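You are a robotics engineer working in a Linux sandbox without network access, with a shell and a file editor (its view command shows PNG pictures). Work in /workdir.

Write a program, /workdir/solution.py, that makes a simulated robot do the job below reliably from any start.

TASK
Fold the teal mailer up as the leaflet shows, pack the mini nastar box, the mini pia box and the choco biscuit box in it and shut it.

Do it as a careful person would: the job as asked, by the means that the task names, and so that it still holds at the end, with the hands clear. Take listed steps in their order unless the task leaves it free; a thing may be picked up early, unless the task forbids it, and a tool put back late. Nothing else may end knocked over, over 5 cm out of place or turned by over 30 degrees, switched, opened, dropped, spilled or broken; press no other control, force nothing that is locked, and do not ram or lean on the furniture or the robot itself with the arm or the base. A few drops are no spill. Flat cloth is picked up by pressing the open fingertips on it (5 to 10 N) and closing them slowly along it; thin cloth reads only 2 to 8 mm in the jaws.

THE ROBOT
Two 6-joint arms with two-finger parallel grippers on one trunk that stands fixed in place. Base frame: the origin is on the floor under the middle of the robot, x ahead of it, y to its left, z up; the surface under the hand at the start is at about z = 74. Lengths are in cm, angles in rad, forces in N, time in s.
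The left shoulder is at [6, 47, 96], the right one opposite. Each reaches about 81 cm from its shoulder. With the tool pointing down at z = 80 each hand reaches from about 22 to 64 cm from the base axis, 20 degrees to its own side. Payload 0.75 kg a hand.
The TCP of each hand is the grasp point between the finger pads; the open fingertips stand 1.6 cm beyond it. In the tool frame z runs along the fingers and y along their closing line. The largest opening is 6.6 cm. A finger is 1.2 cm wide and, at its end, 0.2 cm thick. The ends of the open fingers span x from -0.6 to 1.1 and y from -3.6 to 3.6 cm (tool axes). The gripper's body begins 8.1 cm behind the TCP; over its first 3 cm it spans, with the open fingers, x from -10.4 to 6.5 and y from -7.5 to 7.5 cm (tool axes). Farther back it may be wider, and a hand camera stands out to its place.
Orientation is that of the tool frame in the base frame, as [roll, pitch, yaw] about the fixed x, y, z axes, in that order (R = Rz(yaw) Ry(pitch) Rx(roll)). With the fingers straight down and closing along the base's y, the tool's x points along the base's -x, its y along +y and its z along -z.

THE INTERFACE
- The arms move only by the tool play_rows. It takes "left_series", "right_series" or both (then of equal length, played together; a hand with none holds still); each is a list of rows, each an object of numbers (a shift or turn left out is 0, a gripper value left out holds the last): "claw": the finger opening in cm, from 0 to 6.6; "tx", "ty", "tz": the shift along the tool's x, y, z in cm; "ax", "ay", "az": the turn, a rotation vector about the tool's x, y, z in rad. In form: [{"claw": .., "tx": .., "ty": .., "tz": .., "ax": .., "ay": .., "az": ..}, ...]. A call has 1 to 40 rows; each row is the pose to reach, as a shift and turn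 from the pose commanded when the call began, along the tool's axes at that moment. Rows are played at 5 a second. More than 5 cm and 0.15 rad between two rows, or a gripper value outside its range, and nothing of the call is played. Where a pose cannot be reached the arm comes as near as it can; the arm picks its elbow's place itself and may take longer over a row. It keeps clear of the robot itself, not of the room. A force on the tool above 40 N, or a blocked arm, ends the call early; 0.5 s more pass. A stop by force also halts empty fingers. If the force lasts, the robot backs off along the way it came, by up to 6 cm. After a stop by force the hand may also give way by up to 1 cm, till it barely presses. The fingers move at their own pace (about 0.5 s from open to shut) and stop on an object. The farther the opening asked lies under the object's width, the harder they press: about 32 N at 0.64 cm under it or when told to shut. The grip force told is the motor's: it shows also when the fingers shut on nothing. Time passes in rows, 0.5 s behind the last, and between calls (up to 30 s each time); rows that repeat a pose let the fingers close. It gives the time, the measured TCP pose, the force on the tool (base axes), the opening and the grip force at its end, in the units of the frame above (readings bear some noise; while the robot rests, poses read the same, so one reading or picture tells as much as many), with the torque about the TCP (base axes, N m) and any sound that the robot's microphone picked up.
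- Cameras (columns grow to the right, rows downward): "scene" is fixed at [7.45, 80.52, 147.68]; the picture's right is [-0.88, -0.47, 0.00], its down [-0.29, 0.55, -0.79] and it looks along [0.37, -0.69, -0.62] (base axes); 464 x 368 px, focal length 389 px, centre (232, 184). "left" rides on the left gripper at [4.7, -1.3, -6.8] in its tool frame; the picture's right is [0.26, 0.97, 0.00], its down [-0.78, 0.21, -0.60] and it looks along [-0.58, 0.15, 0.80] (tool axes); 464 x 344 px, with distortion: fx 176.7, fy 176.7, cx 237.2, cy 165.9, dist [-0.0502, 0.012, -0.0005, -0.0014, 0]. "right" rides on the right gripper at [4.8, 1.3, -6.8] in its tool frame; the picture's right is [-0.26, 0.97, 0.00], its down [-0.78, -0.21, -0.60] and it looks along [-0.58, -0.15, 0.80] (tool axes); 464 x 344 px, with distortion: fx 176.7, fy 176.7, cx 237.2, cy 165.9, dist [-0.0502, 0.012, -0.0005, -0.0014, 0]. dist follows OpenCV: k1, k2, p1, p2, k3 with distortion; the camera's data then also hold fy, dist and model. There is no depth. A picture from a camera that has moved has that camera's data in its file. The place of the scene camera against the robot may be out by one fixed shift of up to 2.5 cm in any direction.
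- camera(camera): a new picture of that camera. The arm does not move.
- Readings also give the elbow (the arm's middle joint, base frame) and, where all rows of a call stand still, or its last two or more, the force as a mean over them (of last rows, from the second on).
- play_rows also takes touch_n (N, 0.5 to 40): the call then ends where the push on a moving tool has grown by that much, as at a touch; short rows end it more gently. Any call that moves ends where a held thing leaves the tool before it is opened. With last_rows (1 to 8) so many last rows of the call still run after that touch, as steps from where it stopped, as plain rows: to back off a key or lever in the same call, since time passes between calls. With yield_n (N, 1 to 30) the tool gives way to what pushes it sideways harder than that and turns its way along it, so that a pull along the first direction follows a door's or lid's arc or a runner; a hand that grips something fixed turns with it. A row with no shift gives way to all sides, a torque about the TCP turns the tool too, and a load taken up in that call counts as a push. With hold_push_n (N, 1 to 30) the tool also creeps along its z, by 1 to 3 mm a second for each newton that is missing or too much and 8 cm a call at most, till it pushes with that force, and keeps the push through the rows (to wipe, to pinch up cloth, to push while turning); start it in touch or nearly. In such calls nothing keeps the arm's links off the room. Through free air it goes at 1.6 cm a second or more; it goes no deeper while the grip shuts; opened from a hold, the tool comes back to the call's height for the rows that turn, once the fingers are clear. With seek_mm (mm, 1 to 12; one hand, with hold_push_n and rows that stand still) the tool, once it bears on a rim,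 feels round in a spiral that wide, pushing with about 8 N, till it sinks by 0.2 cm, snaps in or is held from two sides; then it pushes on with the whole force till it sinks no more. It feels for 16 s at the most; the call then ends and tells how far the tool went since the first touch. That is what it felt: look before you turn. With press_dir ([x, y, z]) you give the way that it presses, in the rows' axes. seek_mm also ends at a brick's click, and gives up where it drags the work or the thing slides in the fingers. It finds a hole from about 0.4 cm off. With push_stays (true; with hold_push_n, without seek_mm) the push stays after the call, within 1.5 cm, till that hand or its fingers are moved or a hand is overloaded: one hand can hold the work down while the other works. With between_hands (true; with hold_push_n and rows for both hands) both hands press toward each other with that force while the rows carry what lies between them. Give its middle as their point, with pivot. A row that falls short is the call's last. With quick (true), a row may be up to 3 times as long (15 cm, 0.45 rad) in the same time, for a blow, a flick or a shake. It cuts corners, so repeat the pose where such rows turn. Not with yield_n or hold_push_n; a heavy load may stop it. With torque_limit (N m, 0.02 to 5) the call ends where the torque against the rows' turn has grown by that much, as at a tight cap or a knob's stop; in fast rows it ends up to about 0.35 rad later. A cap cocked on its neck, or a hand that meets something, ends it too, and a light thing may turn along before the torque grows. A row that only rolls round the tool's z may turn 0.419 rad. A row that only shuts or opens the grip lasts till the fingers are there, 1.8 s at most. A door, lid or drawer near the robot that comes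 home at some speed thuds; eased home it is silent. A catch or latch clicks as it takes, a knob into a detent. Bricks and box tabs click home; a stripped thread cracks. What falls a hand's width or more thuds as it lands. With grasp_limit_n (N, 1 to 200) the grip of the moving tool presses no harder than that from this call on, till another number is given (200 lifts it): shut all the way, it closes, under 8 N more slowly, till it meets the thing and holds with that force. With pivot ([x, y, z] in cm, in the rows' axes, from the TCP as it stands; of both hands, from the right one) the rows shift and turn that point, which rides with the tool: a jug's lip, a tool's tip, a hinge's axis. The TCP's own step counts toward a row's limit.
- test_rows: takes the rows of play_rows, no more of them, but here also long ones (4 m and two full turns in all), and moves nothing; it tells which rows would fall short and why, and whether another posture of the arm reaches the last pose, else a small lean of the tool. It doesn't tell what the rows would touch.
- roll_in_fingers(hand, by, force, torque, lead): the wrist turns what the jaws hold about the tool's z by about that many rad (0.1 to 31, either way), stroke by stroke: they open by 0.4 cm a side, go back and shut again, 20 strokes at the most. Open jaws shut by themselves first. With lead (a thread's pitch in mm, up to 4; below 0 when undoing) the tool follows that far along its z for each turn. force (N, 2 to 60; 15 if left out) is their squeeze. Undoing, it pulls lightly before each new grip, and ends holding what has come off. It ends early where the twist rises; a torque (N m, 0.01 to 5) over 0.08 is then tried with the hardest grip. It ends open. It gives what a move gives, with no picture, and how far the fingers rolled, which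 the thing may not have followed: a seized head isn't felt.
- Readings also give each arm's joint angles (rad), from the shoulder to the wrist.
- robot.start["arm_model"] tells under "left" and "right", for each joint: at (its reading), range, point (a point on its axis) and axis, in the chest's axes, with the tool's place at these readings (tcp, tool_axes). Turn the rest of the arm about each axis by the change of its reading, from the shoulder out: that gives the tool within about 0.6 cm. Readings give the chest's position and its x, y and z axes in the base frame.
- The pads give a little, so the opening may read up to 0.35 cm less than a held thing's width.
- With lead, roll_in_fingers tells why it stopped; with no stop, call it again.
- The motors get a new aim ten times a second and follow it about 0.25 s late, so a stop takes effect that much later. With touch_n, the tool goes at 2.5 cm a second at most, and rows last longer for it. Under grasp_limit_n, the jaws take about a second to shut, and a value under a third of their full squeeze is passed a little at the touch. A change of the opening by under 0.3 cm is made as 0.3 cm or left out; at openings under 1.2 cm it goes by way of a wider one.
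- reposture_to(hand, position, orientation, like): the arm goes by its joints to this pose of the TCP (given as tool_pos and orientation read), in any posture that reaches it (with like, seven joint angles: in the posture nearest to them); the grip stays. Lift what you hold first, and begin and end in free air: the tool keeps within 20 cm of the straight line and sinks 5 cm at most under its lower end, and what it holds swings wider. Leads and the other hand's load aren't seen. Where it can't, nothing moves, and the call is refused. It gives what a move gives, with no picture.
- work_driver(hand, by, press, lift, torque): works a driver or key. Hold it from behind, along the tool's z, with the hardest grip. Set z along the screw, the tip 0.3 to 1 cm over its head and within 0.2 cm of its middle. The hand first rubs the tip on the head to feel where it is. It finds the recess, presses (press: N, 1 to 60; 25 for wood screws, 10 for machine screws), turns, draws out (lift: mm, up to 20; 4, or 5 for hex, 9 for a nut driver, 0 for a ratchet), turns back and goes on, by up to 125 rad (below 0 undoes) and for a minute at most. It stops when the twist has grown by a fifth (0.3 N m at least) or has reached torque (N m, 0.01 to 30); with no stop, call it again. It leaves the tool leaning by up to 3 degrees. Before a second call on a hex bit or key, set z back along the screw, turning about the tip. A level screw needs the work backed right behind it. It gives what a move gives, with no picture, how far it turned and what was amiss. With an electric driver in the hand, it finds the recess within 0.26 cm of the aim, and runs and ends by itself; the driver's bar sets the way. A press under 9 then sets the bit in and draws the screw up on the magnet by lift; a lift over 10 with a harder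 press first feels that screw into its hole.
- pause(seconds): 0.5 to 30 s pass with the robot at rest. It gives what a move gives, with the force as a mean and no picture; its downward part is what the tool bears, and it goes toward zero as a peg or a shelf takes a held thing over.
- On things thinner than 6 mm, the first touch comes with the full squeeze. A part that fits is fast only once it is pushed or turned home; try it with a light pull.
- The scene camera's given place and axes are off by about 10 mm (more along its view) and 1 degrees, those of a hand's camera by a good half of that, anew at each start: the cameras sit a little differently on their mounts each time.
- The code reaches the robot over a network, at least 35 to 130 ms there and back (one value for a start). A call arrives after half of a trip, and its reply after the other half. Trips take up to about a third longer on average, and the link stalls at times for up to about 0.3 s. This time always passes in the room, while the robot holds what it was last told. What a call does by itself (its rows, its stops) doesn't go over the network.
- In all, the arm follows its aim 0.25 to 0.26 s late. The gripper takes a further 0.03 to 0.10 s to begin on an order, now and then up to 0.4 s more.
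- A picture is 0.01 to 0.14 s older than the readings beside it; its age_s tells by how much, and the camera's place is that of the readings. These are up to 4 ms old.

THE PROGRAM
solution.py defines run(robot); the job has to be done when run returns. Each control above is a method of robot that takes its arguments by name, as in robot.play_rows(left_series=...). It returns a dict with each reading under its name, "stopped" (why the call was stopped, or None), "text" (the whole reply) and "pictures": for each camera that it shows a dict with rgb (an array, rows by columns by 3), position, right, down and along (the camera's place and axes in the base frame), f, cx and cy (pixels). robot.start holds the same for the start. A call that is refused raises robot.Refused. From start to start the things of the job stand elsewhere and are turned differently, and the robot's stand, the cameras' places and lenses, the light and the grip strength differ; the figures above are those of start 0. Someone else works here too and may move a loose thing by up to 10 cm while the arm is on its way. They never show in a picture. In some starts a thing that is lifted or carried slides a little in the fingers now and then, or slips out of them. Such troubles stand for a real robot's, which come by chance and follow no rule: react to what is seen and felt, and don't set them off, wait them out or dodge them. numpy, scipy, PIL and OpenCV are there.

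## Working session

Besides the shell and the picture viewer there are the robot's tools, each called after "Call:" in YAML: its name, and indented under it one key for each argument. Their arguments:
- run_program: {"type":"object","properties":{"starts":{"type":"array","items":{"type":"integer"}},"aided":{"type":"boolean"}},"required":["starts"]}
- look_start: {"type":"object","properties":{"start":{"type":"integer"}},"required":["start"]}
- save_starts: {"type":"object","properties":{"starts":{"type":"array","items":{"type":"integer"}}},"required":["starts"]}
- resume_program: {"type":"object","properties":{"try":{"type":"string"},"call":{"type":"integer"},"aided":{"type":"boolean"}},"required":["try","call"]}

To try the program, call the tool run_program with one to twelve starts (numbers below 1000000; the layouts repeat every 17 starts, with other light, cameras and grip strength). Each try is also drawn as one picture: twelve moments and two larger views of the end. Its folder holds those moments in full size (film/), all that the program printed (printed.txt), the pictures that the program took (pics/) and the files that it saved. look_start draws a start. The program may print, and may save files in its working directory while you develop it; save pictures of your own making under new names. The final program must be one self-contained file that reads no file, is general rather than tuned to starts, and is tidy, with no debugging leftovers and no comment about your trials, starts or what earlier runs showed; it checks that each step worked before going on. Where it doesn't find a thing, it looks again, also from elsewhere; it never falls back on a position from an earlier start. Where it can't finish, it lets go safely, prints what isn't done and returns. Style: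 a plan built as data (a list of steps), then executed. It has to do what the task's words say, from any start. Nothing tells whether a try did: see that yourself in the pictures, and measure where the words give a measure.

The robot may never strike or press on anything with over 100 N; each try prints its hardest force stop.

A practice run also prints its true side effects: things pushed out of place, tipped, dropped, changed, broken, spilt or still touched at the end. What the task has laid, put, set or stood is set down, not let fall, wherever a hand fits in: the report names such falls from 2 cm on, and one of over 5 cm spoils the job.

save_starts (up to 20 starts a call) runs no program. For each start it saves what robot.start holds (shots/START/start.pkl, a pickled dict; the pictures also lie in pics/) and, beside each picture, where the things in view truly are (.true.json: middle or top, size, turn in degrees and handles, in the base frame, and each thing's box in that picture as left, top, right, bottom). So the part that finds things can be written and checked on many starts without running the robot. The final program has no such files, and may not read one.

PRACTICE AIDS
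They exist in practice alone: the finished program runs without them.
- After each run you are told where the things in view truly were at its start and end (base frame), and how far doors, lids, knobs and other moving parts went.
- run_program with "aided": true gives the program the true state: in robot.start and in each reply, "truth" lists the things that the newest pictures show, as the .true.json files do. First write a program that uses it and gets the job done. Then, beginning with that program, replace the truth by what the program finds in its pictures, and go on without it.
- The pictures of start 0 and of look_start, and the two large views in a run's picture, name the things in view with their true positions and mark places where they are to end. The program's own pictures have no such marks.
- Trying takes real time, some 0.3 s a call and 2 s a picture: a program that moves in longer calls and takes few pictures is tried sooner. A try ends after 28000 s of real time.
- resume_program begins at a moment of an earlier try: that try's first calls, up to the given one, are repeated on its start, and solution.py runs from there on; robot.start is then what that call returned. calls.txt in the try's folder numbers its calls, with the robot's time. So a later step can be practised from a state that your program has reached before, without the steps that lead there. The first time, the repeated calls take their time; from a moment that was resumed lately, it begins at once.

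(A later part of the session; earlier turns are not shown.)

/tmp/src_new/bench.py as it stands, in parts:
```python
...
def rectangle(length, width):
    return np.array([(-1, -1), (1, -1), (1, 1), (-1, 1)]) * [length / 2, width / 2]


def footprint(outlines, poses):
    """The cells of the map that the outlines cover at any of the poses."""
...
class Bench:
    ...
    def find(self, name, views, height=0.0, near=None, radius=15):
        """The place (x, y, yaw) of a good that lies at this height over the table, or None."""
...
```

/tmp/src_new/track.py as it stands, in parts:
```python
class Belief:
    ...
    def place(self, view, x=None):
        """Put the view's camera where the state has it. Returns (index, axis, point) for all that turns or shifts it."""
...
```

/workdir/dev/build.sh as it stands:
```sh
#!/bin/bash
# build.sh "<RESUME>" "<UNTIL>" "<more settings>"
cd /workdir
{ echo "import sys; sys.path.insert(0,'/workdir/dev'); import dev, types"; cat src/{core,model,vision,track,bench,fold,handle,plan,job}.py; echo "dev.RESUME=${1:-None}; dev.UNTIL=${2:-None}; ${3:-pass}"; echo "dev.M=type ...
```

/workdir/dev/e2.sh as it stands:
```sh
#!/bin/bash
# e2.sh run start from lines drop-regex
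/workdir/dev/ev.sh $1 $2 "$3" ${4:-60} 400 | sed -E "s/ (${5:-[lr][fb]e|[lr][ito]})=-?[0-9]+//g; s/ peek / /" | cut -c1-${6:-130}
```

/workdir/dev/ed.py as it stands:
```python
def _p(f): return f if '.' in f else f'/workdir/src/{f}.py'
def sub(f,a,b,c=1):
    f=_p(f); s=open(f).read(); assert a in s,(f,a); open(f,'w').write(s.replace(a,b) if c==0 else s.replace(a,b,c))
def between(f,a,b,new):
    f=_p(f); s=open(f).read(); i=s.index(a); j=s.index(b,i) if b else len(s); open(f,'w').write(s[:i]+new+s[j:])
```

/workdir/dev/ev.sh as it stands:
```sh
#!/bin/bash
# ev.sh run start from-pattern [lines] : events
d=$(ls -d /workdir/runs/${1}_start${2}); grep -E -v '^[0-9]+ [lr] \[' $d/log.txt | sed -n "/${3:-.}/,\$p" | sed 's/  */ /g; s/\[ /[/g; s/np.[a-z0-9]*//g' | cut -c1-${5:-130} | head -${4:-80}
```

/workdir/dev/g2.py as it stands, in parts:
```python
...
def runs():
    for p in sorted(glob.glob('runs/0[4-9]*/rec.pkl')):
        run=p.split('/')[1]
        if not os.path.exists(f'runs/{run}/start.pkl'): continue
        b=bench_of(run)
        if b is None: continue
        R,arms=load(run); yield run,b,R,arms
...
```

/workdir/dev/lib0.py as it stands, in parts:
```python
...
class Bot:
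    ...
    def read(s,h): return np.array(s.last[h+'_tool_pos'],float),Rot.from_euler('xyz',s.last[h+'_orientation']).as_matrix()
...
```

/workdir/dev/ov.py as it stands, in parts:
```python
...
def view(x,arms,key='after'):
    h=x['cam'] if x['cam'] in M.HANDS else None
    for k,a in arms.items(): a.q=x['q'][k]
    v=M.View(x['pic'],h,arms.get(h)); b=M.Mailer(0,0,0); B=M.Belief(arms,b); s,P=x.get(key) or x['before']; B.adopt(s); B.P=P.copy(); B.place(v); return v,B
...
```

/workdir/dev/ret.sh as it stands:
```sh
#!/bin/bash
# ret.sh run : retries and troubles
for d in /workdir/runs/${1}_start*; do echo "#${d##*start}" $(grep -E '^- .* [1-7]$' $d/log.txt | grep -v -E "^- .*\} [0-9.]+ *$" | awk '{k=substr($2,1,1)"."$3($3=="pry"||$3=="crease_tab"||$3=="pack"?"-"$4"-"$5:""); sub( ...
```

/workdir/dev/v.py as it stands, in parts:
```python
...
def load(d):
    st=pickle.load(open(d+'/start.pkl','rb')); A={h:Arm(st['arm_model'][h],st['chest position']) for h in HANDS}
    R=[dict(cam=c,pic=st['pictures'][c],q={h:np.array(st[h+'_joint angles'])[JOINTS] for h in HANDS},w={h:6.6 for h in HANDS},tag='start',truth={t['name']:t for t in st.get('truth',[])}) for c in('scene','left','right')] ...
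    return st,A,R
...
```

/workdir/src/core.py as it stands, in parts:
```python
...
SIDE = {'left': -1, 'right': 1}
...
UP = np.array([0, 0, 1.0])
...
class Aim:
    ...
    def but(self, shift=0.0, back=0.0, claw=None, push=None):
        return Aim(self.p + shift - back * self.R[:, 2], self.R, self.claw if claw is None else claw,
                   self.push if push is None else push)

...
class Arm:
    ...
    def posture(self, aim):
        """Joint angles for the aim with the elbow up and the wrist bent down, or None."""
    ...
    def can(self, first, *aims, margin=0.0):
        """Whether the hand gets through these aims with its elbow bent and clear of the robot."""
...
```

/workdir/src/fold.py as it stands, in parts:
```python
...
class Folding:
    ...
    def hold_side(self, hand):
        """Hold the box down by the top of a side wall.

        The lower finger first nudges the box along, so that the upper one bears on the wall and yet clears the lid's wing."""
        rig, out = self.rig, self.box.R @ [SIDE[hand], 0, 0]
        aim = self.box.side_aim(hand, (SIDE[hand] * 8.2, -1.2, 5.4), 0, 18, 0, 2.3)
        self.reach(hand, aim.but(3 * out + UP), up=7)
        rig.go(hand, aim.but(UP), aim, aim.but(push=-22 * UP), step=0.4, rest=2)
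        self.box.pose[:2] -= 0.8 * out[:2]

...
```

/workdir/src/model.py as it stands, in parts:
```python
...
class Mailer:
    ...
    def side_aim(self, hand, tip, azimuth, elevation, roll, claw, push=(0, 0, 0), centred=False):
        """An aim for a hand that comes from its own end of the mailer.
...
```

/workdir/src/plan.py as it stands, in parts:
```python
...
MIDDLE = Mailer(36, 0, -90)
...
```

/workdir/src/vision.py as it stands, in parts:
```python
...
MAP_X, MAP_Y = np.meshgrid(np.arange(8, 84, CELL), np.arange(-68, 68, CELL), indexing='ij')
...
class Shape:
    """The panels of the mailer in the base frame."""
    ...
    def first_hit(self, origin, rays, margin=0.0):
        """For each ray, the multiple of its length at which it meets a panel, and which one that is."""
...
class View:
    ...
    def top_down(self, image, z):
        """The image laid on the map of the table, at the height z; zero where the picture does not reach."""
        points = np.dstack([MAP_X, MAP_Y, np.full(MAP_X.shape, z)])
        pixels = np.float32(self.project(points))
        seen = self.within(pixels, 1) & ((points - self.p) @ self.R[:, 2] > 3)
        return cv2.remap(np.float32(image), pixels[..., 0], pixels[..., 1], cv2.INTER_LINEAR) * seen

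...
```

Call:
run_program:
  starts: [101,102,103,104]
  aided: true

```text
start 101: the program ran to its end; ended at 1776 s after 808 calls; force stops 0; side effects: none; picture: runs/076_start101/film.png
truly, at the start (base frame, cm): teal mailer middle [35.6, 1.4, 74.1], turned -67.0 degrees; mini nastar box middle [38.8, 32.4, 74.8], turned 78.0 degrees; teal mailer inside top [36.0, 1.5, 74.3], turned -67.0 degrees; mini pia box middle [39.6, -28.8, 74.8], turned 117.0 degrees; choco biscuit box middle [60.6, -21.9, 74.8], turned -82.0 degrees; teal mailer right front ear middle [32.1, -11.7, 74.1], turned to -0.0 degrees (shut 90.0, open 0.0); teal mailer right outer wall middle [40.5, -10.1, 74.1], turned to -0.0 degrees (shut 90.0, open 0.0); teal mailer right wall top middle [42.1, -13.8, 74.1], turned to 0.0 degrees (shut 90.0, open 0.0); teal mailer right inner wall middle [43.6, -17.3, 74.1], turned to 0.0 degrees (shut 90.0, open 0.0); teal mailer front wall middle [27.8, -2.0, 74.1], turned to -0.0 degrees (shut 90.0, open 0.0); teal mailer left outer wall middle [30.7, 12.9, 74.1], turned to -0.0 degrees (shut 90.0, open 0.0); teal mailer left wall top middle [29.1, 16.5, 74.1], turned to 0.0 degrees (shut 90.0, open 0.0); teal mailer left back ear middle [39.1, 14.5, 74.1], turned to 0.0 degrees (shut 90.0, open 0.0); teal mailer right back ear middle [47.5, -5.1, 74.1], turned to 0.0 degrees (shut 90.0, open 0.0); teal mailer left inner wall middle [27.6, 20.1, 74.1], turned to 0.0 degrees (shut 90.0, open 0.0); teal mailer left front ear middle [23.7, 7.9, 74.1], turned to -0.0 degrees (shut 90.0, open 0.0)
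truly, at the end (base frame, cm): teal mailer middle [37.5, -1.7, 74.1], turned -88.0 degrees; mini nastar box middle [37.7, -1.5, 75.1], turned 93.0 degrees; mini pia box middle [37.7, -2.3, 76.7], turned 92.0 degrees; choco biscuit box middle [37.4, -1.7, 78.3], turned -88.0 degrees; teal mailer right wall top middle [37.9, -10.2, 81.4], turned to 93.6 degrees (shut 90.0, open 0.0); teal mailer left wall top middle [37.2, 6.8, 81.4], turned to 94.1 degrees (shut 90.0, open 0.0); teal mailer left outer wall middle [37.2, 7.1, 77.8], turned to 89.7 degrees (shut 90.0, open 0.0); teal mailer right outer wall middle [37.9, -10.5, 77.8], turned to 89.6 degrees (shut 90.0, open 0.0); teal mailer left inner wall middle [37.2, 6.4, 77.8], turned to 85.3 degrees (shut 90.0, open 0.0); teal mailer left lid wing middle [37.5, 5.9, 78.6], turned to 92.2 degrees (shut 90.0, open 0.0); teal mailer right inner wall middle [37.9, -9.8, 77.8], turned to 85.8 degrees (shut 90.0, open 0.0); teal mailer right lid wing middle [38.1, -9.2, 78.6], turned to 94.0 degrees (shut 90.0, open 0.0); teal mailer lid middle [37.6, -1.7, 81.3], turned to 91.2 degrees (shut 90.0, open 0.0); teal mailer tuck flap middle [32.9, -1.9, 77.8], turned to 88.4 degrees (shut 90.0, open 0.0); teal mailer front wall middle [32.6, -1.9, 77.8], turned to 89.3 degrees (shut 90.0, open 0.0); teal mailer back wall middle [42.4, -1.5, 77.8], turned to 91.0 degrees (shut 90.0, open 0.0)
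truly, parts that move: teal mailer right front ear turns from 90 (shut) to 0 (open) degrees: -0 at the start, -28.3 to 161.8 on the way, 89.4 at the end; teal mailer right outer wall turns from 90 (shut) to 0 (open) degrees: -0 at the start, -0 to 90.4 on the way, 89.6 at the end; teal mailer right wall top turns from 90 (shut) to 0 (open) degrees: 0 at the start, -0.1 to 99.2 on the way, 93.6 at the end; teal mailer right inner wall turns from 90 (shut) to 0 (open) degrees: 0 at the start, 0 to 110 on the way, 85.8 at the end; teal mailer front wall turns from 90 (shut) to 0 (open) degrees: -0 at the start, -0 to 148.8 on the way, 89.3 at the end; teal mailer left outer wall turns from 90 (shut) to 0 (open) degrees: -0 at the start, -0.1 to 90.4 on the way, 89.7 at the end; teal mailer left wall top turns from 90 (shut) to 0 (open) degrees: 0 at the start, -0.1 to 98.8 on the way, 94.1 at the end; teal mailer left back ear turns from 90 (shut) to 0 (open) degrees: 0 at the start, -72.3 to 158.5 on the way, 89.4 at the end
In the move pack, the choco biscuit box has been moved.
In the move pack, the choco biscuit box was not found.
The mailer is folded, packed and shut.

start 102: the program ran to its end; ended at 1429 s after 685 calls; force stops 0; side effects: none; picture: runs/076_start102/film.png
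truly, at the start (base frame, cm): teal mailer middle [29.2, -5.7, 74.1], turned -84.0 degrees; mini nastar box middle [46.1, 26.9, 74.8], turned -18.0 degrees; teal mailer inside top [29.6, -5.6, 74.3], turned -84.0 degrees; mini pia box middle [57.4, -21.1, 74.8], turned -151.0 degrees; choco biscuit box middle [48.9, -38.7, 74.8], turned 165.0 degrees; teal mailer left back ear middle [36.5, 5.8, 74.1], turned to 0.0 degrees (shut 90.0, open 0.0); teal mailer left outer wall middle [28.0, 6.8, 74.1], turned to -0.0 degrees (shut 90.0, open 0.0); teal mailer right inner wall middle [31.2, -25.9, 74.1], turned to 0.0 degrees (shut 90.0, open 0.0); teal mailer left wall top middle [27.6, 10.7, 74.1], turned to 0.0 degrees (shut 90.0, open 0.0); teal mailer right wall top middle [30.8, -22.1, 74.1], turned to 0.0 degrees (shut 90.0, open 0.0); teal mailer left inner wall middle [27.2, 14.6, 74.1], turned to 0.0 degrees (shut 90.0, open 0.0); teal mailer left lid wing middle [44.9, 6.3, 74.1], turned to 0.0 degrees (shut 90.0, open 0.0); teal mailer right outer wall middle [30.4, -18.1, 74.1], turned to -0.0 degrees (shut 90.0, open 0.0); teal mailer back wall middle [37.7, -4.8, 74.1], turned to -0.0 degrees (shut 90.0, open 0.0); teal mailer right back ear middle [38.6, -15.4, 74.1], turned to 0.0 degrees (shut 90.0, open 0.0); teal mailer left front ear middle [19.8, 4.1, 74.1], turned to -0.0 degrees (shut 90.0, open 0.0)
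truly, at the end (base frame, cm): teal mailer middle [37.1, -2.7, 74.1], turned -86.0 degrees; mini nastar box middle [37.1, -2.9, 75.1], turned 95.0 degrees; mini pia box middle [37.3, -2.7, 76.7], turned 94.0 degrees; choco biscuit box middle [37.3, -2.4, 78.3], turned -87.0 degrees; teal mailer right wall top middle [37.7, -11.2, 81.4], turned to 93.8 degrees (shut 90.0, open 0.0); teal mailer left wall top middle [36.6, 5.8, 81.4], turned to 94.2 degrees (shut 90.0, open 0.0); teal mailer left outer wall middle [36.6, 6.1, 77.8], turned to 89.7 degrees (shut 90.0, open 0.0); teal mailer right outer wall middle [37.7, -11.5, 77.8], turned to 89.6 degrees (shut 90.0, open 0.0); teal mailer left inner wall middle [36.6, 5.4, 77.8], turned to 85.2 degrees (shut 90.0, open 0.0); teal mailer right inner wall middle [37.6, -10.8, 77.8], turned to 85.6 degrees (shut 90.0, open 0.0); teal mailer left lid wing middle [36.9, 4.8, 78.6], turned to 95.5 degrees (shut 90.0, open 0.0); teal mailer right lid wing middle [37.9, -10.1, 78.6], turned to 95.8 degrees (shut 90.0, open 0.0); teal mailer lid middle [37.2, -2.7, 81.2], turned to 91.4 degrees (shut 90.0, open 0.0); teal mailer tuck flap middle [32.5, -3.0, 77.7], turned to 88.3 degrees (shut 90.0, open 0.0); teal mailer front wall middle [32.2, -3.0, 77.8], turned to 89.3 degrees (shut 90.0, open 0.0); teal mailer back wall middle [42.0, -2.4, 77.8], turned to 91.0 degrees (shut 90.0, open 0.0)
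truly, parts that move: teal mailer left back ear turns from 90 (shut) to 0 (open) degrees: 0 at the start, -72.4 to 160.4 on the way, 89.9 at the end; teal mailer left outer wall turns from 90 (shut) to 0 (open) degrees: -0 at the start, -0 to 90.4 on the way, 89.7 at the end; teal mailer right inner wall turns from 90 (shut) to 0 (open) degrees: 0 at the start, 0 to 110.9 on the way, 85.6 at the end; teal mailer left wall top turns from 90 (shut) to 0 (open) degrees: 0 at the start, 0 to 98.2 on the way, 94.2 at the end; teal mailer right wall top turns from 90 (shut) to 0 (open) degrees: 0 at the start, -0.1 to 98.7 on the way, 93.8 at the end; teal mailer left inner wall turns from 90 (shut) to 0 (open) degrees: 0 at the start, 0 to 110.3 on the way, 85.2 at the end; teal mailer left lid wing turns from 90 (shut) to 0 (open) degrees: 0 at the start, 0 to 163.5 on the way, 95.5 at the end; teal mailer right outer wall turns from 90 (shut) to 0 (open) degrees: -0 at the start, -0 to 90.4 on the way, 89.6 at the end
The mailer is folded, packed and shut.

start 103: the program ran to its end; ended at 1504 s after 721 calls; force stops 0; side effects: none; picture: runs/076_start103/film.png
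truly, at the start (base frame, cm): teal mailer middle [29.9, -17.9, 74.1], turned -94.0 degrees; mini nastar box middle [39.7, 12.9, 74.8], turned -166.0 degrees; teal mailer inside top [30.3, -18.0, 74.3], turned -94.0 degrees; mini pia box middle [40.9, -44.5, 74.8], turned -91.0 degrees; choco biscuit box middle [63.4, -33.5, 74.8], turned -118.0 degrees; teal mailer left outer wall middle [30.7, -5.5, 74.1], turned to -0.0 degrees (shut 90.0, open 0.0); teal mailer left wall top middle [31.0, -1.5, 74.1], turned to 0.0 degrees (shut 90.0, open 0.0); teal mailer left front ear middle [22.2, -6.7, 74.1], turned to -0.0 degrees (shut 90.0, open 0.0); teal mailer left inner wall middle [31.3, 2.4, 74.1], turned to 0.0 degrees (shut 90.0, open 0.0); teal mailer left back ear middle [39.0, -7.9, 74.1], turned to 0.0 degrees (shut 90.0, open 0.0); teal mailer front wall middle [21.4, -17.3, 74.1], turned to -0.0 degrees (shut 90.0, open 0.0); teal mailer back wall middle [38.4, -18.5, 74.1], turned to -0.0 degrees (shut 90.0, open 0.0); teal mailer left lid wing middle [47.4, -8.8, 74.1], turned to 0.0 degrees (shut 90.0, open 0.0); teal mailer lid middle [46.8, -19.1, 74.1], turned to -0.0 degrees (shut 90.0, open 0.0); teal mailer right front ear middle [20.7, -28.0, 74.1], turned to -0.0 degrees (shut 90.0, open 0.0); teal mailer right outer wall middle [29.0, -30.4, 74.1], turned to -0.0 degrees (shut 90.0, open 0.0)
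truly, at the end (base frame, cm): teal mailer middle [38.3, -1.9, 74.1], turned -86.0 degrees; mini pia box middle [38.4, -2.1, 76.7], turned -86.0 degrees; choco biscuit box middle [38.7, -1.9, 78.3], turned -85.0 degrees; teal mailer right wall top middle [39.0, -10.4, 81.4], turned to 93.0 degrees (shut 90.0, open 0.0); teal mailer left wall top middle [37.7, 6.6, 81.4], turned to 94.1 degrees (shut 90.0, open 0.0); teal mailer right outer wall middle [39.0, -10.8, 77.8], turned to 89.6 degrees (shut 90.0, open 0.0); teal mailer left outer wall middle [37.6, 6.9, 77.8], turned to 89.7 degrees (shut 90.0, open 0.0); teal mailer right inner wall middle [38.9, -10.0, 77.9], turned to 86.4 degrees (shut 90.0, open 0.0); teal mailer right lid wing middle [39.2, -9.4, 78.6], turned to 94.2 degrees (shut 90.0, open 0.0); teal mailer left inner wall middle [37.7, 6.2, 77.8], turned to 85.4 degrees (shut 90.0, open 0.0); teal mailer left lid wing middle [38.0, 5.5, 78.6], turned to 95.6 degrees (shut 90.0, open 0.0); teal mailer lid middle [38.3, -1.9, 81.2], turned to 91.4 degrees (shut 90.0, open 0.0); teal mailer tuck flap middle [33.7, -2.3, 77.7], turned to 88.2 degrees (shut 90.0, open 0.0); teal mailer front wall middle [33.4, -2.3, 77.8], turned to 89.3 degrees (shut 90.0, open 0.0); teal mailer back wall middle [43.1, -1.6, 77.8], turned to 91.0 degrees (shut 90.0, open 0.0); leaflet middle [74.3, 18.6, 87.3], turned -97.0 degrees
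truly, parts that move: teal mailer left outer wall turns from 90 (shut) to 0 (open) degrees: -0 at the start, -0.1 to 90.5 on the way, 89.7 at the end; teal mailer left wall top turns from 90 (shut) to 0 (open) degrees: 0 at the start, 0 to 99.3 on the way, 94.1 at the end; teal mailer left front ear turns from 90 (shut) to 0 (open) degrees: -0 at the start, -29.3 to 160.2 on the way, 89.8 at the end; teal mailer left inner wall turns from 90 (shut) to 0 (open) degrees: 0 at the start, 0 to 110.6 on the way, 85.4 at the end; teal mailer left back ear turns from 90 (shut) to 0 (open) degrees: 0 at the start, -73.1 to 159.7 on the way, 90 at the end; teal mailer front wall turns from 90 (shut) to 0 (open) degrees: -0 at the start, -0 to 149 on the way, 89.3 at the end; teal mailer back wall turns from 90 (shut) to 0 (open) degrees: -0 at the start, -0 to 96.2 on the way, 91 at the end; teal mailer left lid wing turns from 90 (shut) to 0 (open) degrees: 0 at the start, 0 to 164.7 on the way, 95.6 at the end
The mailer is folded, packed and shut.

start 104: the program ran to its end; ended at 1571 s after 732 calls; force stops 0; side effects: none; picture: runs/076_start104/film.png
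truly, at the start (base frame, cm): teal mailer middle [26.5, 6.2, 74.1], turned -79.0 degrees; mini nastar box middle [35.0, 37.6, 74.8], turned 95.0 degrees; teal mailer inside top [26.9, 6.3, 74.3], turned -79.0 degrees; mini pia box middle [22.6, -26.2, 74.8], turned 85.0 degrees; choco biscuit box middle [38.1, -22.9, 74.8], turned -75.0 degrees; teal mailer right wall top middle [29.6, -10.0, 74.1], turned to 0.0 degrees (shut 90.0, open 0.0); teal mailer right inner wall middle [30.3, -13.8, 74.1], turned to 0.0 degrees (shut 90.0, open 0.0); teal mailer right outer wall middle [28.8, -6.1, 74.1], turned to -0.0 degrees (shut 90.0, open 0.0); teal mailer right back ear middle [36.7, -2.7, 74.1], turned to 0.0 degrees (shut 90.0, open 0.0); teal mailer right front ear middle [20.2, -5.8, 74.1], turned to -0.0 degrees (shut 90.0, open 0.0); teal mailer right lid wing middle [44.9, -0.8, 74.1], turned to 0.0 degrees (shut 90.0, open 0.0); teal mailer left back ear middle [32.7, 18.3, 74.1], turned to 0.0 degrees (shut 90.0, open 0.0); teal mailer back wall middle [34.9, 7.8, 74.1], turned to -0.0 degrees (shut 90.0, open 0.0); teal mailer left lid wing middle [41.0, 19.6, 74.1], turned to 0.0 degrees (shut 90.0, open 0.0); teal mailer left outer wall middle [24.1, 18.5, 74.1], turned to -0.0 degrees (shut 90.0, open 0.0); teal mailer lid middle [43.1, 9.4, 74.1], turned to -0.0 degrees (shut 90.0, open 0.0)
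truly, at the end (base frame, cm): teal mailer middle [35.1, -2.7, 74.1], turned -84.0 degrees; mini nastar box middle [35.1, -2.7, 75.1], turned 96.0 degrees; mini pia box middle [35.3, -3.1, 76.7], turned 94.0 degrees; choco biscuit box middle [35.3, -2.7, 78.3], turned -85.0 degrees; teal mailer right wall top middle [36.0, -11.2, 81.4], turned to 93.7 degrees (shut 90.0, open 0.0); teal mailer left wall top middle [34.3, 5.7, 81.4], turned to 94.4 degrees (shut 90.0, open 0.0); teal mailer right outer wall middle [36.0, -11.6, 77.8], turned to 89.6 degrees (shut 90.0, open 0.0); teal mailer left outer wall middle [34.3, 6.1, 77.8], turned to 89.7 degrees (shut 90.0, open 0.0); teal mailer right inner wall middle [35.9, -10.8, 77.8], turned to 85.7 degrees (shut 90.0, open 0.0); teal mailer right lid wing middle [36.1, -10.2, 78.6], turned to 94.1 degrees (shut 90.0, open 0.0); teal mailer left inner wall middle [34.3, 5.4, 77.8], turned to 85.0 degrees (shut 90.0, open 0.0); teal mailer left lid wing middle [34.7, 4.8, 78.6], turned to 93.7 degrees (shut 90.0, open 0.0); teal mailer lid middle [35.1, -2.7, 81.2], turned to 91.4 degrees (shut 90.0, open 0.0); teal mailer tuck flap middle [30.5, -3.2, 77.7], turned to 88.3 degrees (shut 90.0, open 0.0); teal mailer front wall middle [30.2, -3.2, 77.8], turned to 89.3 degrees (shut 90.0, open 0.0); teal mailer back wall middle [39.9, -2.3, 77.8], turned to 91.0 degrees (shut 90.0, open 0.0)
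truly, parts that move: teal mailer right wall top turns from 90 (shut) to 0 (open) degrees: 0 at the start, -0.1 to 99.3 on the way, 93.7 at the end; teal mailer right inner wall turns from 90 (shut) to 0 (open) degrees: 0 at the start, 0 to 110.3 on the way, 85.7 at the end; teal mailer right outer wall turns from 90 (shut) to 0 (open) degrees: -0 at the start, -0 to 90.4 on the way, 89.6 at the end; teal mailer right back ear turns from 90 (shut) to 0 (open) degrees: 0 at the start, -73.3 to 162 on the way, 89.4 at the end; teal mailer right front ear turns from 90 (shut) to 0 (open) degrees: -0 at the start, -37 to 159.3 on the way, 89.4 at the end; teal mailer right lid wing turns from 90 (shut) to 0 (open) degrees: 0 at the start, -23.5 to 164.1 on the way, 94.1 at the end; teal mailer left back ear turns from 90 (shut) to 0 (open) degrees: 0 at the start, -73.3 to 158.2 on the way, 89.5 at the end; teal mailer back wall turns from 90 (shut) to 0 (open) degrees: -0 at the start, -0 to 97 on the way, 91 at the end
In the move clear_away, the load has slipped.
The mailer is folded, packed and shut.
```

```bash
cd /workdir && dev/ret.sh 076; cat > dev/lid.sh <<'E'
#!/bin/bash
for d in /workdir/runs/$1_*; do echo "# ${d: -8}"; awk '/== shut the lid/{f=1} f' $d/log.txt | grep -E '^(-|  see|  peek|   REC|[0-9]+ l \[-[78]\.. -1\.2 6\.5\].* 2[0-9] w)' | sed -E 's/ !?([lr][a-z]+e|[lr][wiot]|back|front)=-?[0-9]+//g; s/  */ /g' | cut -c1-100; done
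E
chmod +x dev/lid.sh; dev/lid.sh 076
```

```text
#101 N.drag:1 N.pack-choco-biscuit:2 nofit:0 drags:2
 RECOVER the choco biscuit box has been moved
 RECOVER the choco biscuit box was not found
#102 N.drag:1 nofit:0 drags:2
#103 nofit:0 drags:2
#104 N.drag:1 N.clear_away:1 nofit:0 drags:3
219 r [48.1 -5.9 3.8] e -11.08 2.23 0.15 F -1 1 -0 w 2.18 STOP stopped in row 5 (right hand): the held thing left the tool; the commanded pose is now the
 RECOVER the load has slipped
# start101
- right tip_lid 55 
 see 0.71 344 lid=-40 flap=79 [ 37.3 -1.3 -88.4] [ 0.1 0.1 -0.5]
1715 l [-7.8 -1.2 6.5] e -0.03 0.16 -0.25 F -4 -0 22 w 2.54 
 see 0.79 333 lid=-40 flap=79 [ 37.4 -1.7 -88.1] [ 0.2 0.1 -0.4]
 peek r over flap=79 lid=54 [ 37.2 -1.8 -87.8] 
 see 0.93 304 lid=25 flap=78 [ 37.4 -1.7 -88.2] [ 0.2 0.1 -0.5]
- right tuck 
 see 0.91 306 lid=25 flap=78 [ 37.4 -2.1 -87.7] [ 0.2 -0.3 -0.1]
 see 0.77 238 lid=92 flap=88 [ 37.7 -1.6 -88.1] [ 0.1 0.1 -0.3]
# start102
- right tip_lid 55 
 see 0.83 321 lid=-37 flap=81 [ 36.7 -1.8 -87.5] [0.3 0.2 0.2]
 see 0.87 322 lid=-37 flap=82 [ 36.7 -2.3 -86.9] [0.3 0.2 0.3]
 peek r over flap=80 lid=53 [ 36.4 -2.5 -87.2] 
 see 0.97 303 lid=25 flap=79 [ 36.5 -2.4 -87.2] [ 0.1 0.1 -0. ]
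- right tuck 
 see 0.93 303 lid=25 flap=79 [ 36.7 -2.7 -86.5] [ 0.3 -0.1 0.7]
 see 0.86 236 lid=91 flap=87 [ 37.4 -2.3 -86.4] [ 0.2 0.4 -0.1]
# start103
- right tip_lid 55 
 see 0.81 328 lid=-41 flap=81 [ 38.3 -0.6 -85.9] [0.3 0.3 0.3]
1446 l [-7.8 -1.2 6.5] e 0.04 0.05 -0.27 F -4 -0 21 w 2.52 
 see 0.88 331 lid=-41 flap=81 [ 38.3 -1.2 -85.3] [0.4 0.3 0.6]
 peek r over flap=80 lid=53 [ 38. -1.5 -85.9] 
 see 0.96 309 lid=24 flap=79 [ 38.3 -1.2 -85.3] [0.4 0.3 0.6]
- right tuck 
 see 0.93 310 lid=23 flap=79 [ 38.3 -1.5 -85.3] [0.3 0.1 0.6]
 see 0.81 237 lid=91 flap=87 [ 38.6 -1.6 -85.3] [0.3 0.3 0.4]
# start104
- right tip_lid 55 
 see 0.73 339 lid=-41 flap=81 [ 34.8 -1.7 -84.7] [0.1 0.5 0.4]
 see 0.81 336 lid=-41 flap=81 [ 34.8 -2.1 -84.3] [0.1 0.5 0.6]
 peek r over flap=81 lid=54 [ 34.7 -2.6 -84.9] 
 see 0.89 305 lid=25 flap=80 [ 34.9 -2.2 -84.4] [0.2 0.4 0.5]
- right tuck 
 see 0.91 307 lid=25 flap=80 [ 34.8 -2.6 -84. ] [ 0.1 -0. 0.9]
 see 0.87 241 lid=91 flap=87 [ 35.3 -2.2 -84.3] [ 0.1 0.5 -0. ]
```

```bash
cd /workdir && python3 - <<'E'
exec(open('dev/ed.py').read())
sub('fold',"(SIDE[hand] * 8.2, -1.2, 5.4)","(SIDE[hand] * 7.8, -1.2, 5.4)")
sub('fold',"aim.but(3 * out + UP), up=7)","aim.but(3.5 * out + UP), up=7)")
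sub('fold',"self.box.pose[:2] -= 0.8 * out[:2]","self.box.pose[:2] -= out[:2]")
E
dev/e2.sh 076 101 'pack the choco' 32 'xxxx' 150
```

```text
== pack the choco biscuit box at 1240.6
- None pack choco biscuit box 
 good choco bis [57.84 -28.08 89.49] fill 0.81 [57.9, -28.0, 74.8] -90.0 0
 places None None [57.84 -28.08 89.49]
 carry right [57.84 -28.08 89.49] 0 (array([37.23, -1.39, -87.78]), 4.55) 180
 good choco bis None fill 0.81 [55.6, -20.4, 74.8] -89.0 0
 places None None None
 RECOVER the choco biscuit box has been moved
 see 0.78 332 lid=-38 [37.2 -1.4 -88.1] [0.1 0. -0.4]
- None pack choco biscuit box 1
 good choco bis None fill 0.81 [55.6, -20.4, 74.8] -89.0 0
 see 0.83 315 lid=-37 [37.3 -1.3 -87.9] [0.2 0.1 -0.2]
 RECOVER the choco biscuit box was not found
 see 0.78 331 lid=-38 [37.3 -1.4 -88. ] [0.2 0. -0.3]
- None pack choco biscuit box 2
 good choco bis None fill 0.81
 see 0.77 315 lid=-37 [37.2 -1.3 -87.9] [0.1 0.1 -0.2]
 good choco bis [55.62 -20.51 90.4 ] fill 0.82 [55.6, -20.4, 74.8] -89.0 0
 places None None [55.62 -20.51 90.4 ]
 carry right [55.62 -20.51 90.4 ] 0 (array([37.24, -1.33, -87.92]), 4.55) 180
 good choco bis [55.62 -20.5 90.3 ] fill 0.83 [55.6, -20.4, 74.8] -89.0 0
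 places None None [55.62 -20.5 90.3 ]
 width 4.68
 good choco bis [37.02 -1.22 91.84] fill 0.76 [36.9, -1.3, 78.3] -88.0 0
 see 0.81 317 lid=-37 [37.2 -1.3 -88.1] [0.1 0.1 -0.4]
== fold the tuck flap at 1568.5
- right crease_flap 140 
 see 0.81 319 lid=-37 [37.3 -1.3 -88.1] [0.1 0. -0.2]
 r over back=89 flap=136 front=89 lbe=89 li=86 lo=90 lt=95 lw=1 lid=-34 ri=86 rt=93 rw=-25 [37.2 -1.3 -87.7] 
 see 0.81 316 lid=-36 flap=82 lw=3 rw=-8 [37.3 -1.3 -88. ] [0.2 -0. -0.3] !rw=-12
== fold the right wing in at 1610.3
- right crease_tab wing 158 
```

```bash
cd /workdir && cat dev/g3.py; python3 - <<'E'
import pickle
R=pickle.load(open('runs/076_start101/rec.pkl','rb'))
print([(i,r['cam'][0],round(r['clock']),r['tag']) for i,r in enumerate(R) if 1245<r['clock']<1510])
E
```

```text
import sys; sys.path.insert(0,'/workdir/dev')
from g2 import *
res=[]
for run,b,R,arms in runs():
    if run[:3] not in sys.argv[1].split(): continue
    last=[x for x in R if x.get('before') is not None]
    if not last: continue
    T={}
    for x in R:
        T.update(x['truth'])
        if x.get('before') is None: x['before']=last[0]['before']
        if x['cam']=='scene' or x['tag'] in ('outlooks',) and np.random.RandomState(int(x['clock'])).rand()<.7: continue
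        v,B=view(x,arms); b.box=B.box
        for n in M.GOODS:
            t=T.get(n)
            if not t: continue
            p=b.find(n,[v],max(0,t['centre'][2]-74.8),near=np.array(t['centre']))
            if p is None:
                res.append((run,x['clock'],x['tag'],n,None,n in x['truth'])); continue
            e=np.hypot(*(p[:2]-t['centre'][:2])),abs(M.wrap(p[2]-t['yaw'],180)); res.append((run,x['clock'],x['tag'],n,e,1))
            if e[0]>1.3 or e[1]>9: print(run,x['clock'],x['cam'],x['tag'],n[:9],np.round(e,1),round(b.fill,2),t['centre'])
print(len(res),sum(r[4] is not None for r in res),'sight',sum(r[2] in('sight','look_inside') and r[4] is not None for r in res), np.percentile([r[4] for r in res if r[4] is not None],[50,90,98],axis=0).round(2).T)
[(83, 'r', 1246, 'sight'), (84, 'r', 1249, 'sight'), (85, 'r', 1263, 'outlooks'), (86, 'r', 1270, 'look_inside'), (87, 'r', 1276, 'outlooks'), (88, 'l', 1283, 'tour'), (89, 'l', 1295, 'tour'), (90, 'l', 1301, 'tour'), (91, 'r', 1308, 'tour'), (92, 'r', 1320, 'tour'), (93, 'r', 1327, 'tour'), (94, 's', 1327, 'tour'), (95, 'l', 1332, 'tour'), (96, 'l', 1344, 'tour'), (97, 'l', 1351, 'tour'), (98, 'r', 1356, 'tour'), (99, 'r', 1368, 'tour'), (100, 'r', 1374, 'tour'), (101, 's', 1374, 'tour'), (102, 'l', 1380, 'tour'), (103, 'l', 1392, 'tour'), (104, 'l', 1398, 'tour'), (105, 'r', 1403, 'tour'), (106, 'r', 1415, 'tour'), (107, 'r', 1422, 'tour'), (108, 's', 1422, 'tour'), (109, 'r', 1436, 'outlooks'), (110, 'r', 1442, 'look_inside'), (111, 'r', 1448, 'outlooks'), (112, 'l', 1456, 'tour'), (113, 'l', 1467, 'tour'), (114, 'l', 1474, 'tour'), (115, 'r', 1481, 'tour'), (116, 'r', 1493, 'tour'), (117, 'r', 1499, 'tour'), (118, 's', 1499, 'tour'), (119, 'r', 1503, 'sight'), (120, 'r', 1506, 'sight')]
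```

```bash
cd /workdir && cat dev/g2.py | head -30; python3 - <<'E'
import pickle,cv2,numpy as np
R=pickle.load(open('runs/076_start101/rec.pkl','rb'))
I=[R[i]['pic']['rgb'][:344,:,::-1] for i in (91,92,93,94)]
cv2.imwrite('m.png',np.vstack([np.hstack(I[:2]),np.hstack(I[2:])]))
E
```

```text
import sys,glob; sys.path.insert(0,'/workdir/dev')
from ov import *
def bench_of(run):
    for f in sorted(glob.glob(f'runs/{run}/cp_*.pkl')):
        try:
            st=pickle.load(open(f,'rb'))[0]
            if st.get('bench') is not None and hasattr(st['bench'],'table_hue'): return st['bench']
        except Exception as e: pass
def runs():
    for p in sorted(glob.glob('runs/0[4-9]*/rec.pkl')):
        run=p.split('/')[1]
        if not os.path.exists(f'runs/{run}/start.pkl'): continue
        b=bench_of(run)
        if b is None: continue
        R,arms=load(run); yield run,b,R,arms
if __name__=='__main__':
  rows={n:[] for n in M.GOODS}
  for run,b,R,arms in runs():
    last=[x for x in R if x.get('before') is not None]
    if not last: continue
    n0=0
    for x in R:
        if x.get('before') is None: x['before']=last[0]['before']
        try: v,B=view(x,arms)
        except Exception as e: print(run,e); break
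        k=b.sort(v)
        for n in M.GOODS:
            t=x['truth'].get(n)
            if not t or t['centre'][2]>74.95: continue
            c=np.array([(u,w,h) for u,w in M.rectangle(*M.GOODS[n]) for h in (0,1.6)]); P=M.Mailer(*t['centre'][:2],t['yaw'],74).world(c)
```

View /workdir/m.png

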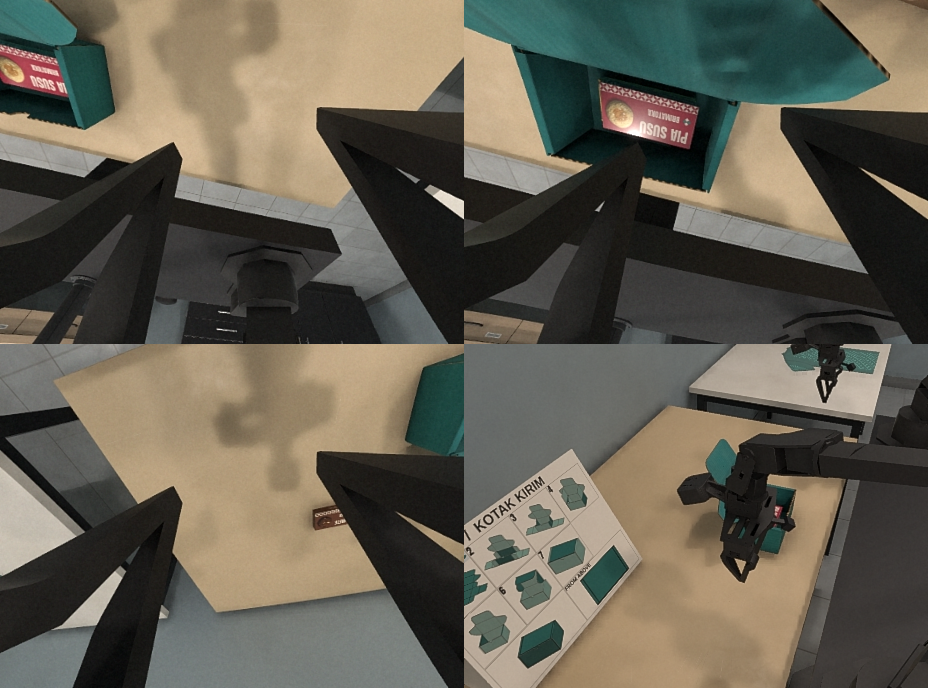

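```bash
cd /workdir && cat dev/ov.py | head -20; cat > dev/cov.py <<'E'
import sys; sys.path.insert(0,'/workdir/dev')
from g2 import *
R,arms=load('076_start101')
V={'right':view(R[93],arms),'left':view(R[90],arms)}
B=V['right'][1]; sh=M.Shape(B.box)
poses=eval(sys.argv[1]); P=np.dstack([M.MAP_X,M.MAP_Y,np.full(M.MAP_X.shape,75.)])
tot=np.zeros(M.MAP_X.shape)
for (u,v,w),*g in poses:
    for h in M.HANDS:
        vw,b=V[h]; a=M.MIDDLE.side_aim(h,(M.SIDE[h]*u,v,w),*g,6.6,centred=True)
        if not arms[h].can(a): print('cannot',h,u,v,w,g); continue
        vw.q=arms[h].posture(a); b.place(vw)
        free=(vw.rgb.max(2)>75); free[:95]=1
        ok=(vw.top_down(free,75.)>.5)&((vw.p[2]-75)/np.linalg.norm(vw.p-P,axis=2)>.42)&(sh.first_hit(vw.p,(P-vw.p).reshape(-1,3))[0].reshape(tot.shape)>1)
        tot+=cv2.blur(np.float32(ok),(15,15))>.85
for i in range(116,20,-6): print('%3d '%M.MAP_X[i,0]+''.join(' 123456789'[int(tot[i,j])] if tot[i,j] else '.' for j in range(250,20,-4)))
print('    y from',M.MAP_Y[0,250],'to',M.MAP_Y[0,22])
E
dev/build.sh; python3 dev/cov.py "[((36,-4,22),0,90,0),((22,6,24),0,88,0),((40,10,22),0,88,40),((22,-2,24),0,88,90),((34,8,22),0,88,150),((20,8,24),0,88,150)]"
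cat > dev/g4.py <<'E'
import sys; sys.path.insert(0,'/workdir/dev')
from g2 import *
n=k=0
for run,b,R,arms in runs():
    if run[:3] not in sys.argv[1].split(): continue
    last=[x for x in R if x.get('before') is not None]; T={}
    for x in R[:25]: T={**x['truth'],**T}
    for x in R:
        T.update(x['truth'])
        if x.get('before') is None: x['before']=last[0]['before']
        if x['tag']!='tour' or x['cam']!='scene' and np.random.RandomState(int(x['clock'])).rand()<.6: continue
        v,B=view(x,arms); b.box=B.box
        for g in M.GOODS:
            p=b.find(g,[v]); n+=1
            if p is None: continue
            k+=1; e=np.hypot(*(p[:2]-T[g]['centre'][:2]))
            if e>3: print(run,x['clock'],x['cam'],g[:9],p.round(),round(e,1),round(b.fill,2),'fix',(M.footprint([M.rectangle(4,4)],[p])&b.fixtures).any())
print(n,k)
E
python3 dev/g4.py "070 076"
```

```text
"""ov.py RUN clock [cam] : picture after that clock with believed (red) and true (yellow) outlines"""
import sys,pickle,runpy,numpy as np,cv2,os
os.chdir('/workdir'); sys.path[:0]=['/workdir','/workdir/dev']; import dev
g=runpy.run_path('/workdir/solution.py'); M=dev.M
M.Arm.calibrate=lambda s,o:0
def load(run):
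    R=pickle.load(open(f'runs/{run}/rec.pkl','rb')); st=pickle.load(open(f'runs/{run}/start.pkl','rb'))
    return R,{h:M.Arm(st['arm_model'][h],st['chest position']) for h in M.HANDS}
def view(x,arms,key='after'):
    h=x['cam'] if x['cam'] in M.HANDS else None
    for k,a in arms.items(): a.q=x['q'][k]
    v=M.View(x['pic'],h,arms.get(h)); b=M.Mailer(0,0,0); B=M.Belief(arms,b); s,P=x.get(key) or x['before']; B.adopt(s); B.P=P.copy(); B.place(v); return v,B
def draw(v,box,col,im,k):
    sh=M.Shape(box)
    for R,t,o in zip(sh.R,sh.t,M.BLANK): cv2.polylines(im,[np.int32(16*k*(v.project(np.array(o)@R[:,:2].T+t)+.5-.5/k).clip(-2e3,2e3))],True,col,1,cv2.LINE_AA,4)
if __name__=='__main__':
    ims=[]
    for a in sys.argv[1:]:
        run,t,*cam=a.split(':'); R,arms=load(run); x=[x for x in R if x['clock']>=float(t) and (not cam or x['cam'][0]==cam[0])][0]; v,B=view(x,arms); k=2
        im=cv2.resize(x['pic']['rgb'][...,::-1].copy(),None,fx=k,fy=k,interpolation=cv2.INTER_CUBIC); c=np.int32(k*v.project(B.box.world([0,5,6]))).clip(190,[im.shape[1]-190,im.shape[0]-190]); raw=im.copy(); draw(v,B.box,(0,0,255),im,k)
cannot left 20 8 24 [0, 88, 150]
cannot right 20 8 24 [0, 88, 150]
 66 1111111133334422222211............111133333222222222222222
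 63 1111121113344443322111............111123333322222122222222
 60 2222222112444443331111........1...111112344432221222222221
 57 2222222222344443321111......11....111111344433322222222221
 54 2332222222244443222111.............11111224433222222222211
 51 223344333333443222211111111.........1112233433222223333222
 48 222344444444453333331121111.........1112223234433333333333
 45 122344444444443333343333211........11133334334444433432211
 42 333344444444334444444333...........22233334433455554322211
 39 444444455443344444444433...........33443344444455554433311
 36 334444445554444444444322....1......22344444444445555444421
 33 333444455544444433333331...........23333333444444555544331
 30 3333345554443333332222211.........112223333333334455543332
 27 333344443333332221112222111........12211112233333334444444
 24 333344433322222211111222111.1.1111.11111112222222333444444
 21 33344422222222221111111221.....111111111112222222222234444
    y from 57.0 to -57.0
076_start101 1355.8 right mini pia  [36.  2. 91.] 4.5 0.66 fix False
076_start101 1403.4 right mini pia  [36.  3. 91.] 4.5 0.65 fix False
076_start101 1480.9 right mini pia  [36.  3. 91.] 4.6 0.64 fix False
447 119
```

```bash
cd /workdir && ls && ls src dev bak && wc -l src/*
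```

```text
bak
dev
geo.py
leaf.png
m.png
pics
r.png
rect.py
runs
shots
solution.py
src
start0
bak:
proto_045.py
src_045
src_049
src_052
src_057
src_059
src_061
src_070
src_075

dev:
__pycache__
a1.py
a2.py
a3.py
a4.py
a5.py
a6.py
a7.py
a8.py
b1.py
b2.py
build.sh
build2.sh
c1.py
c2.py
c3.py
c4.py
c5.py
c6.py
c7.py
clicks.py
cn.sh
cov.py
dev.py
dr.sh
drall.sh
dry.py
e1.py
e2.py
e2.sh
e3.py
e4.py
e5.py
e6.py
e7.py
ed.py
env.py
ev.sh
exp.sh
f1.py
feas.py
final.py
g1.py
g2.py
g3.py
g4.py
leaf.py
leaflets.pkl
lg.sh
lib0.py
lib1.py
lib2.py
lid.sh
mont.py
opt.py
ortho.py
ov.py
packed.py
proto.py
q.py
ret.sh
rl.sh
rolls.py
sc1.py
scanb.py
shape.py
sq.sh
survey.py
v.py
vis0.py
x1.py

src:
bench.py
core.py
fold.py
handle.py
job.py
model.py
plan.py
track.py
vision.py
  102 src/bench.py
  329 src/core.py
  421 src/fold.py
  332 src/handle.py
  238 src/job.py
  107 src/model.py
   59 src/plan.py
  174 src/track.py
  193 src/vision.py
 1955 total
```

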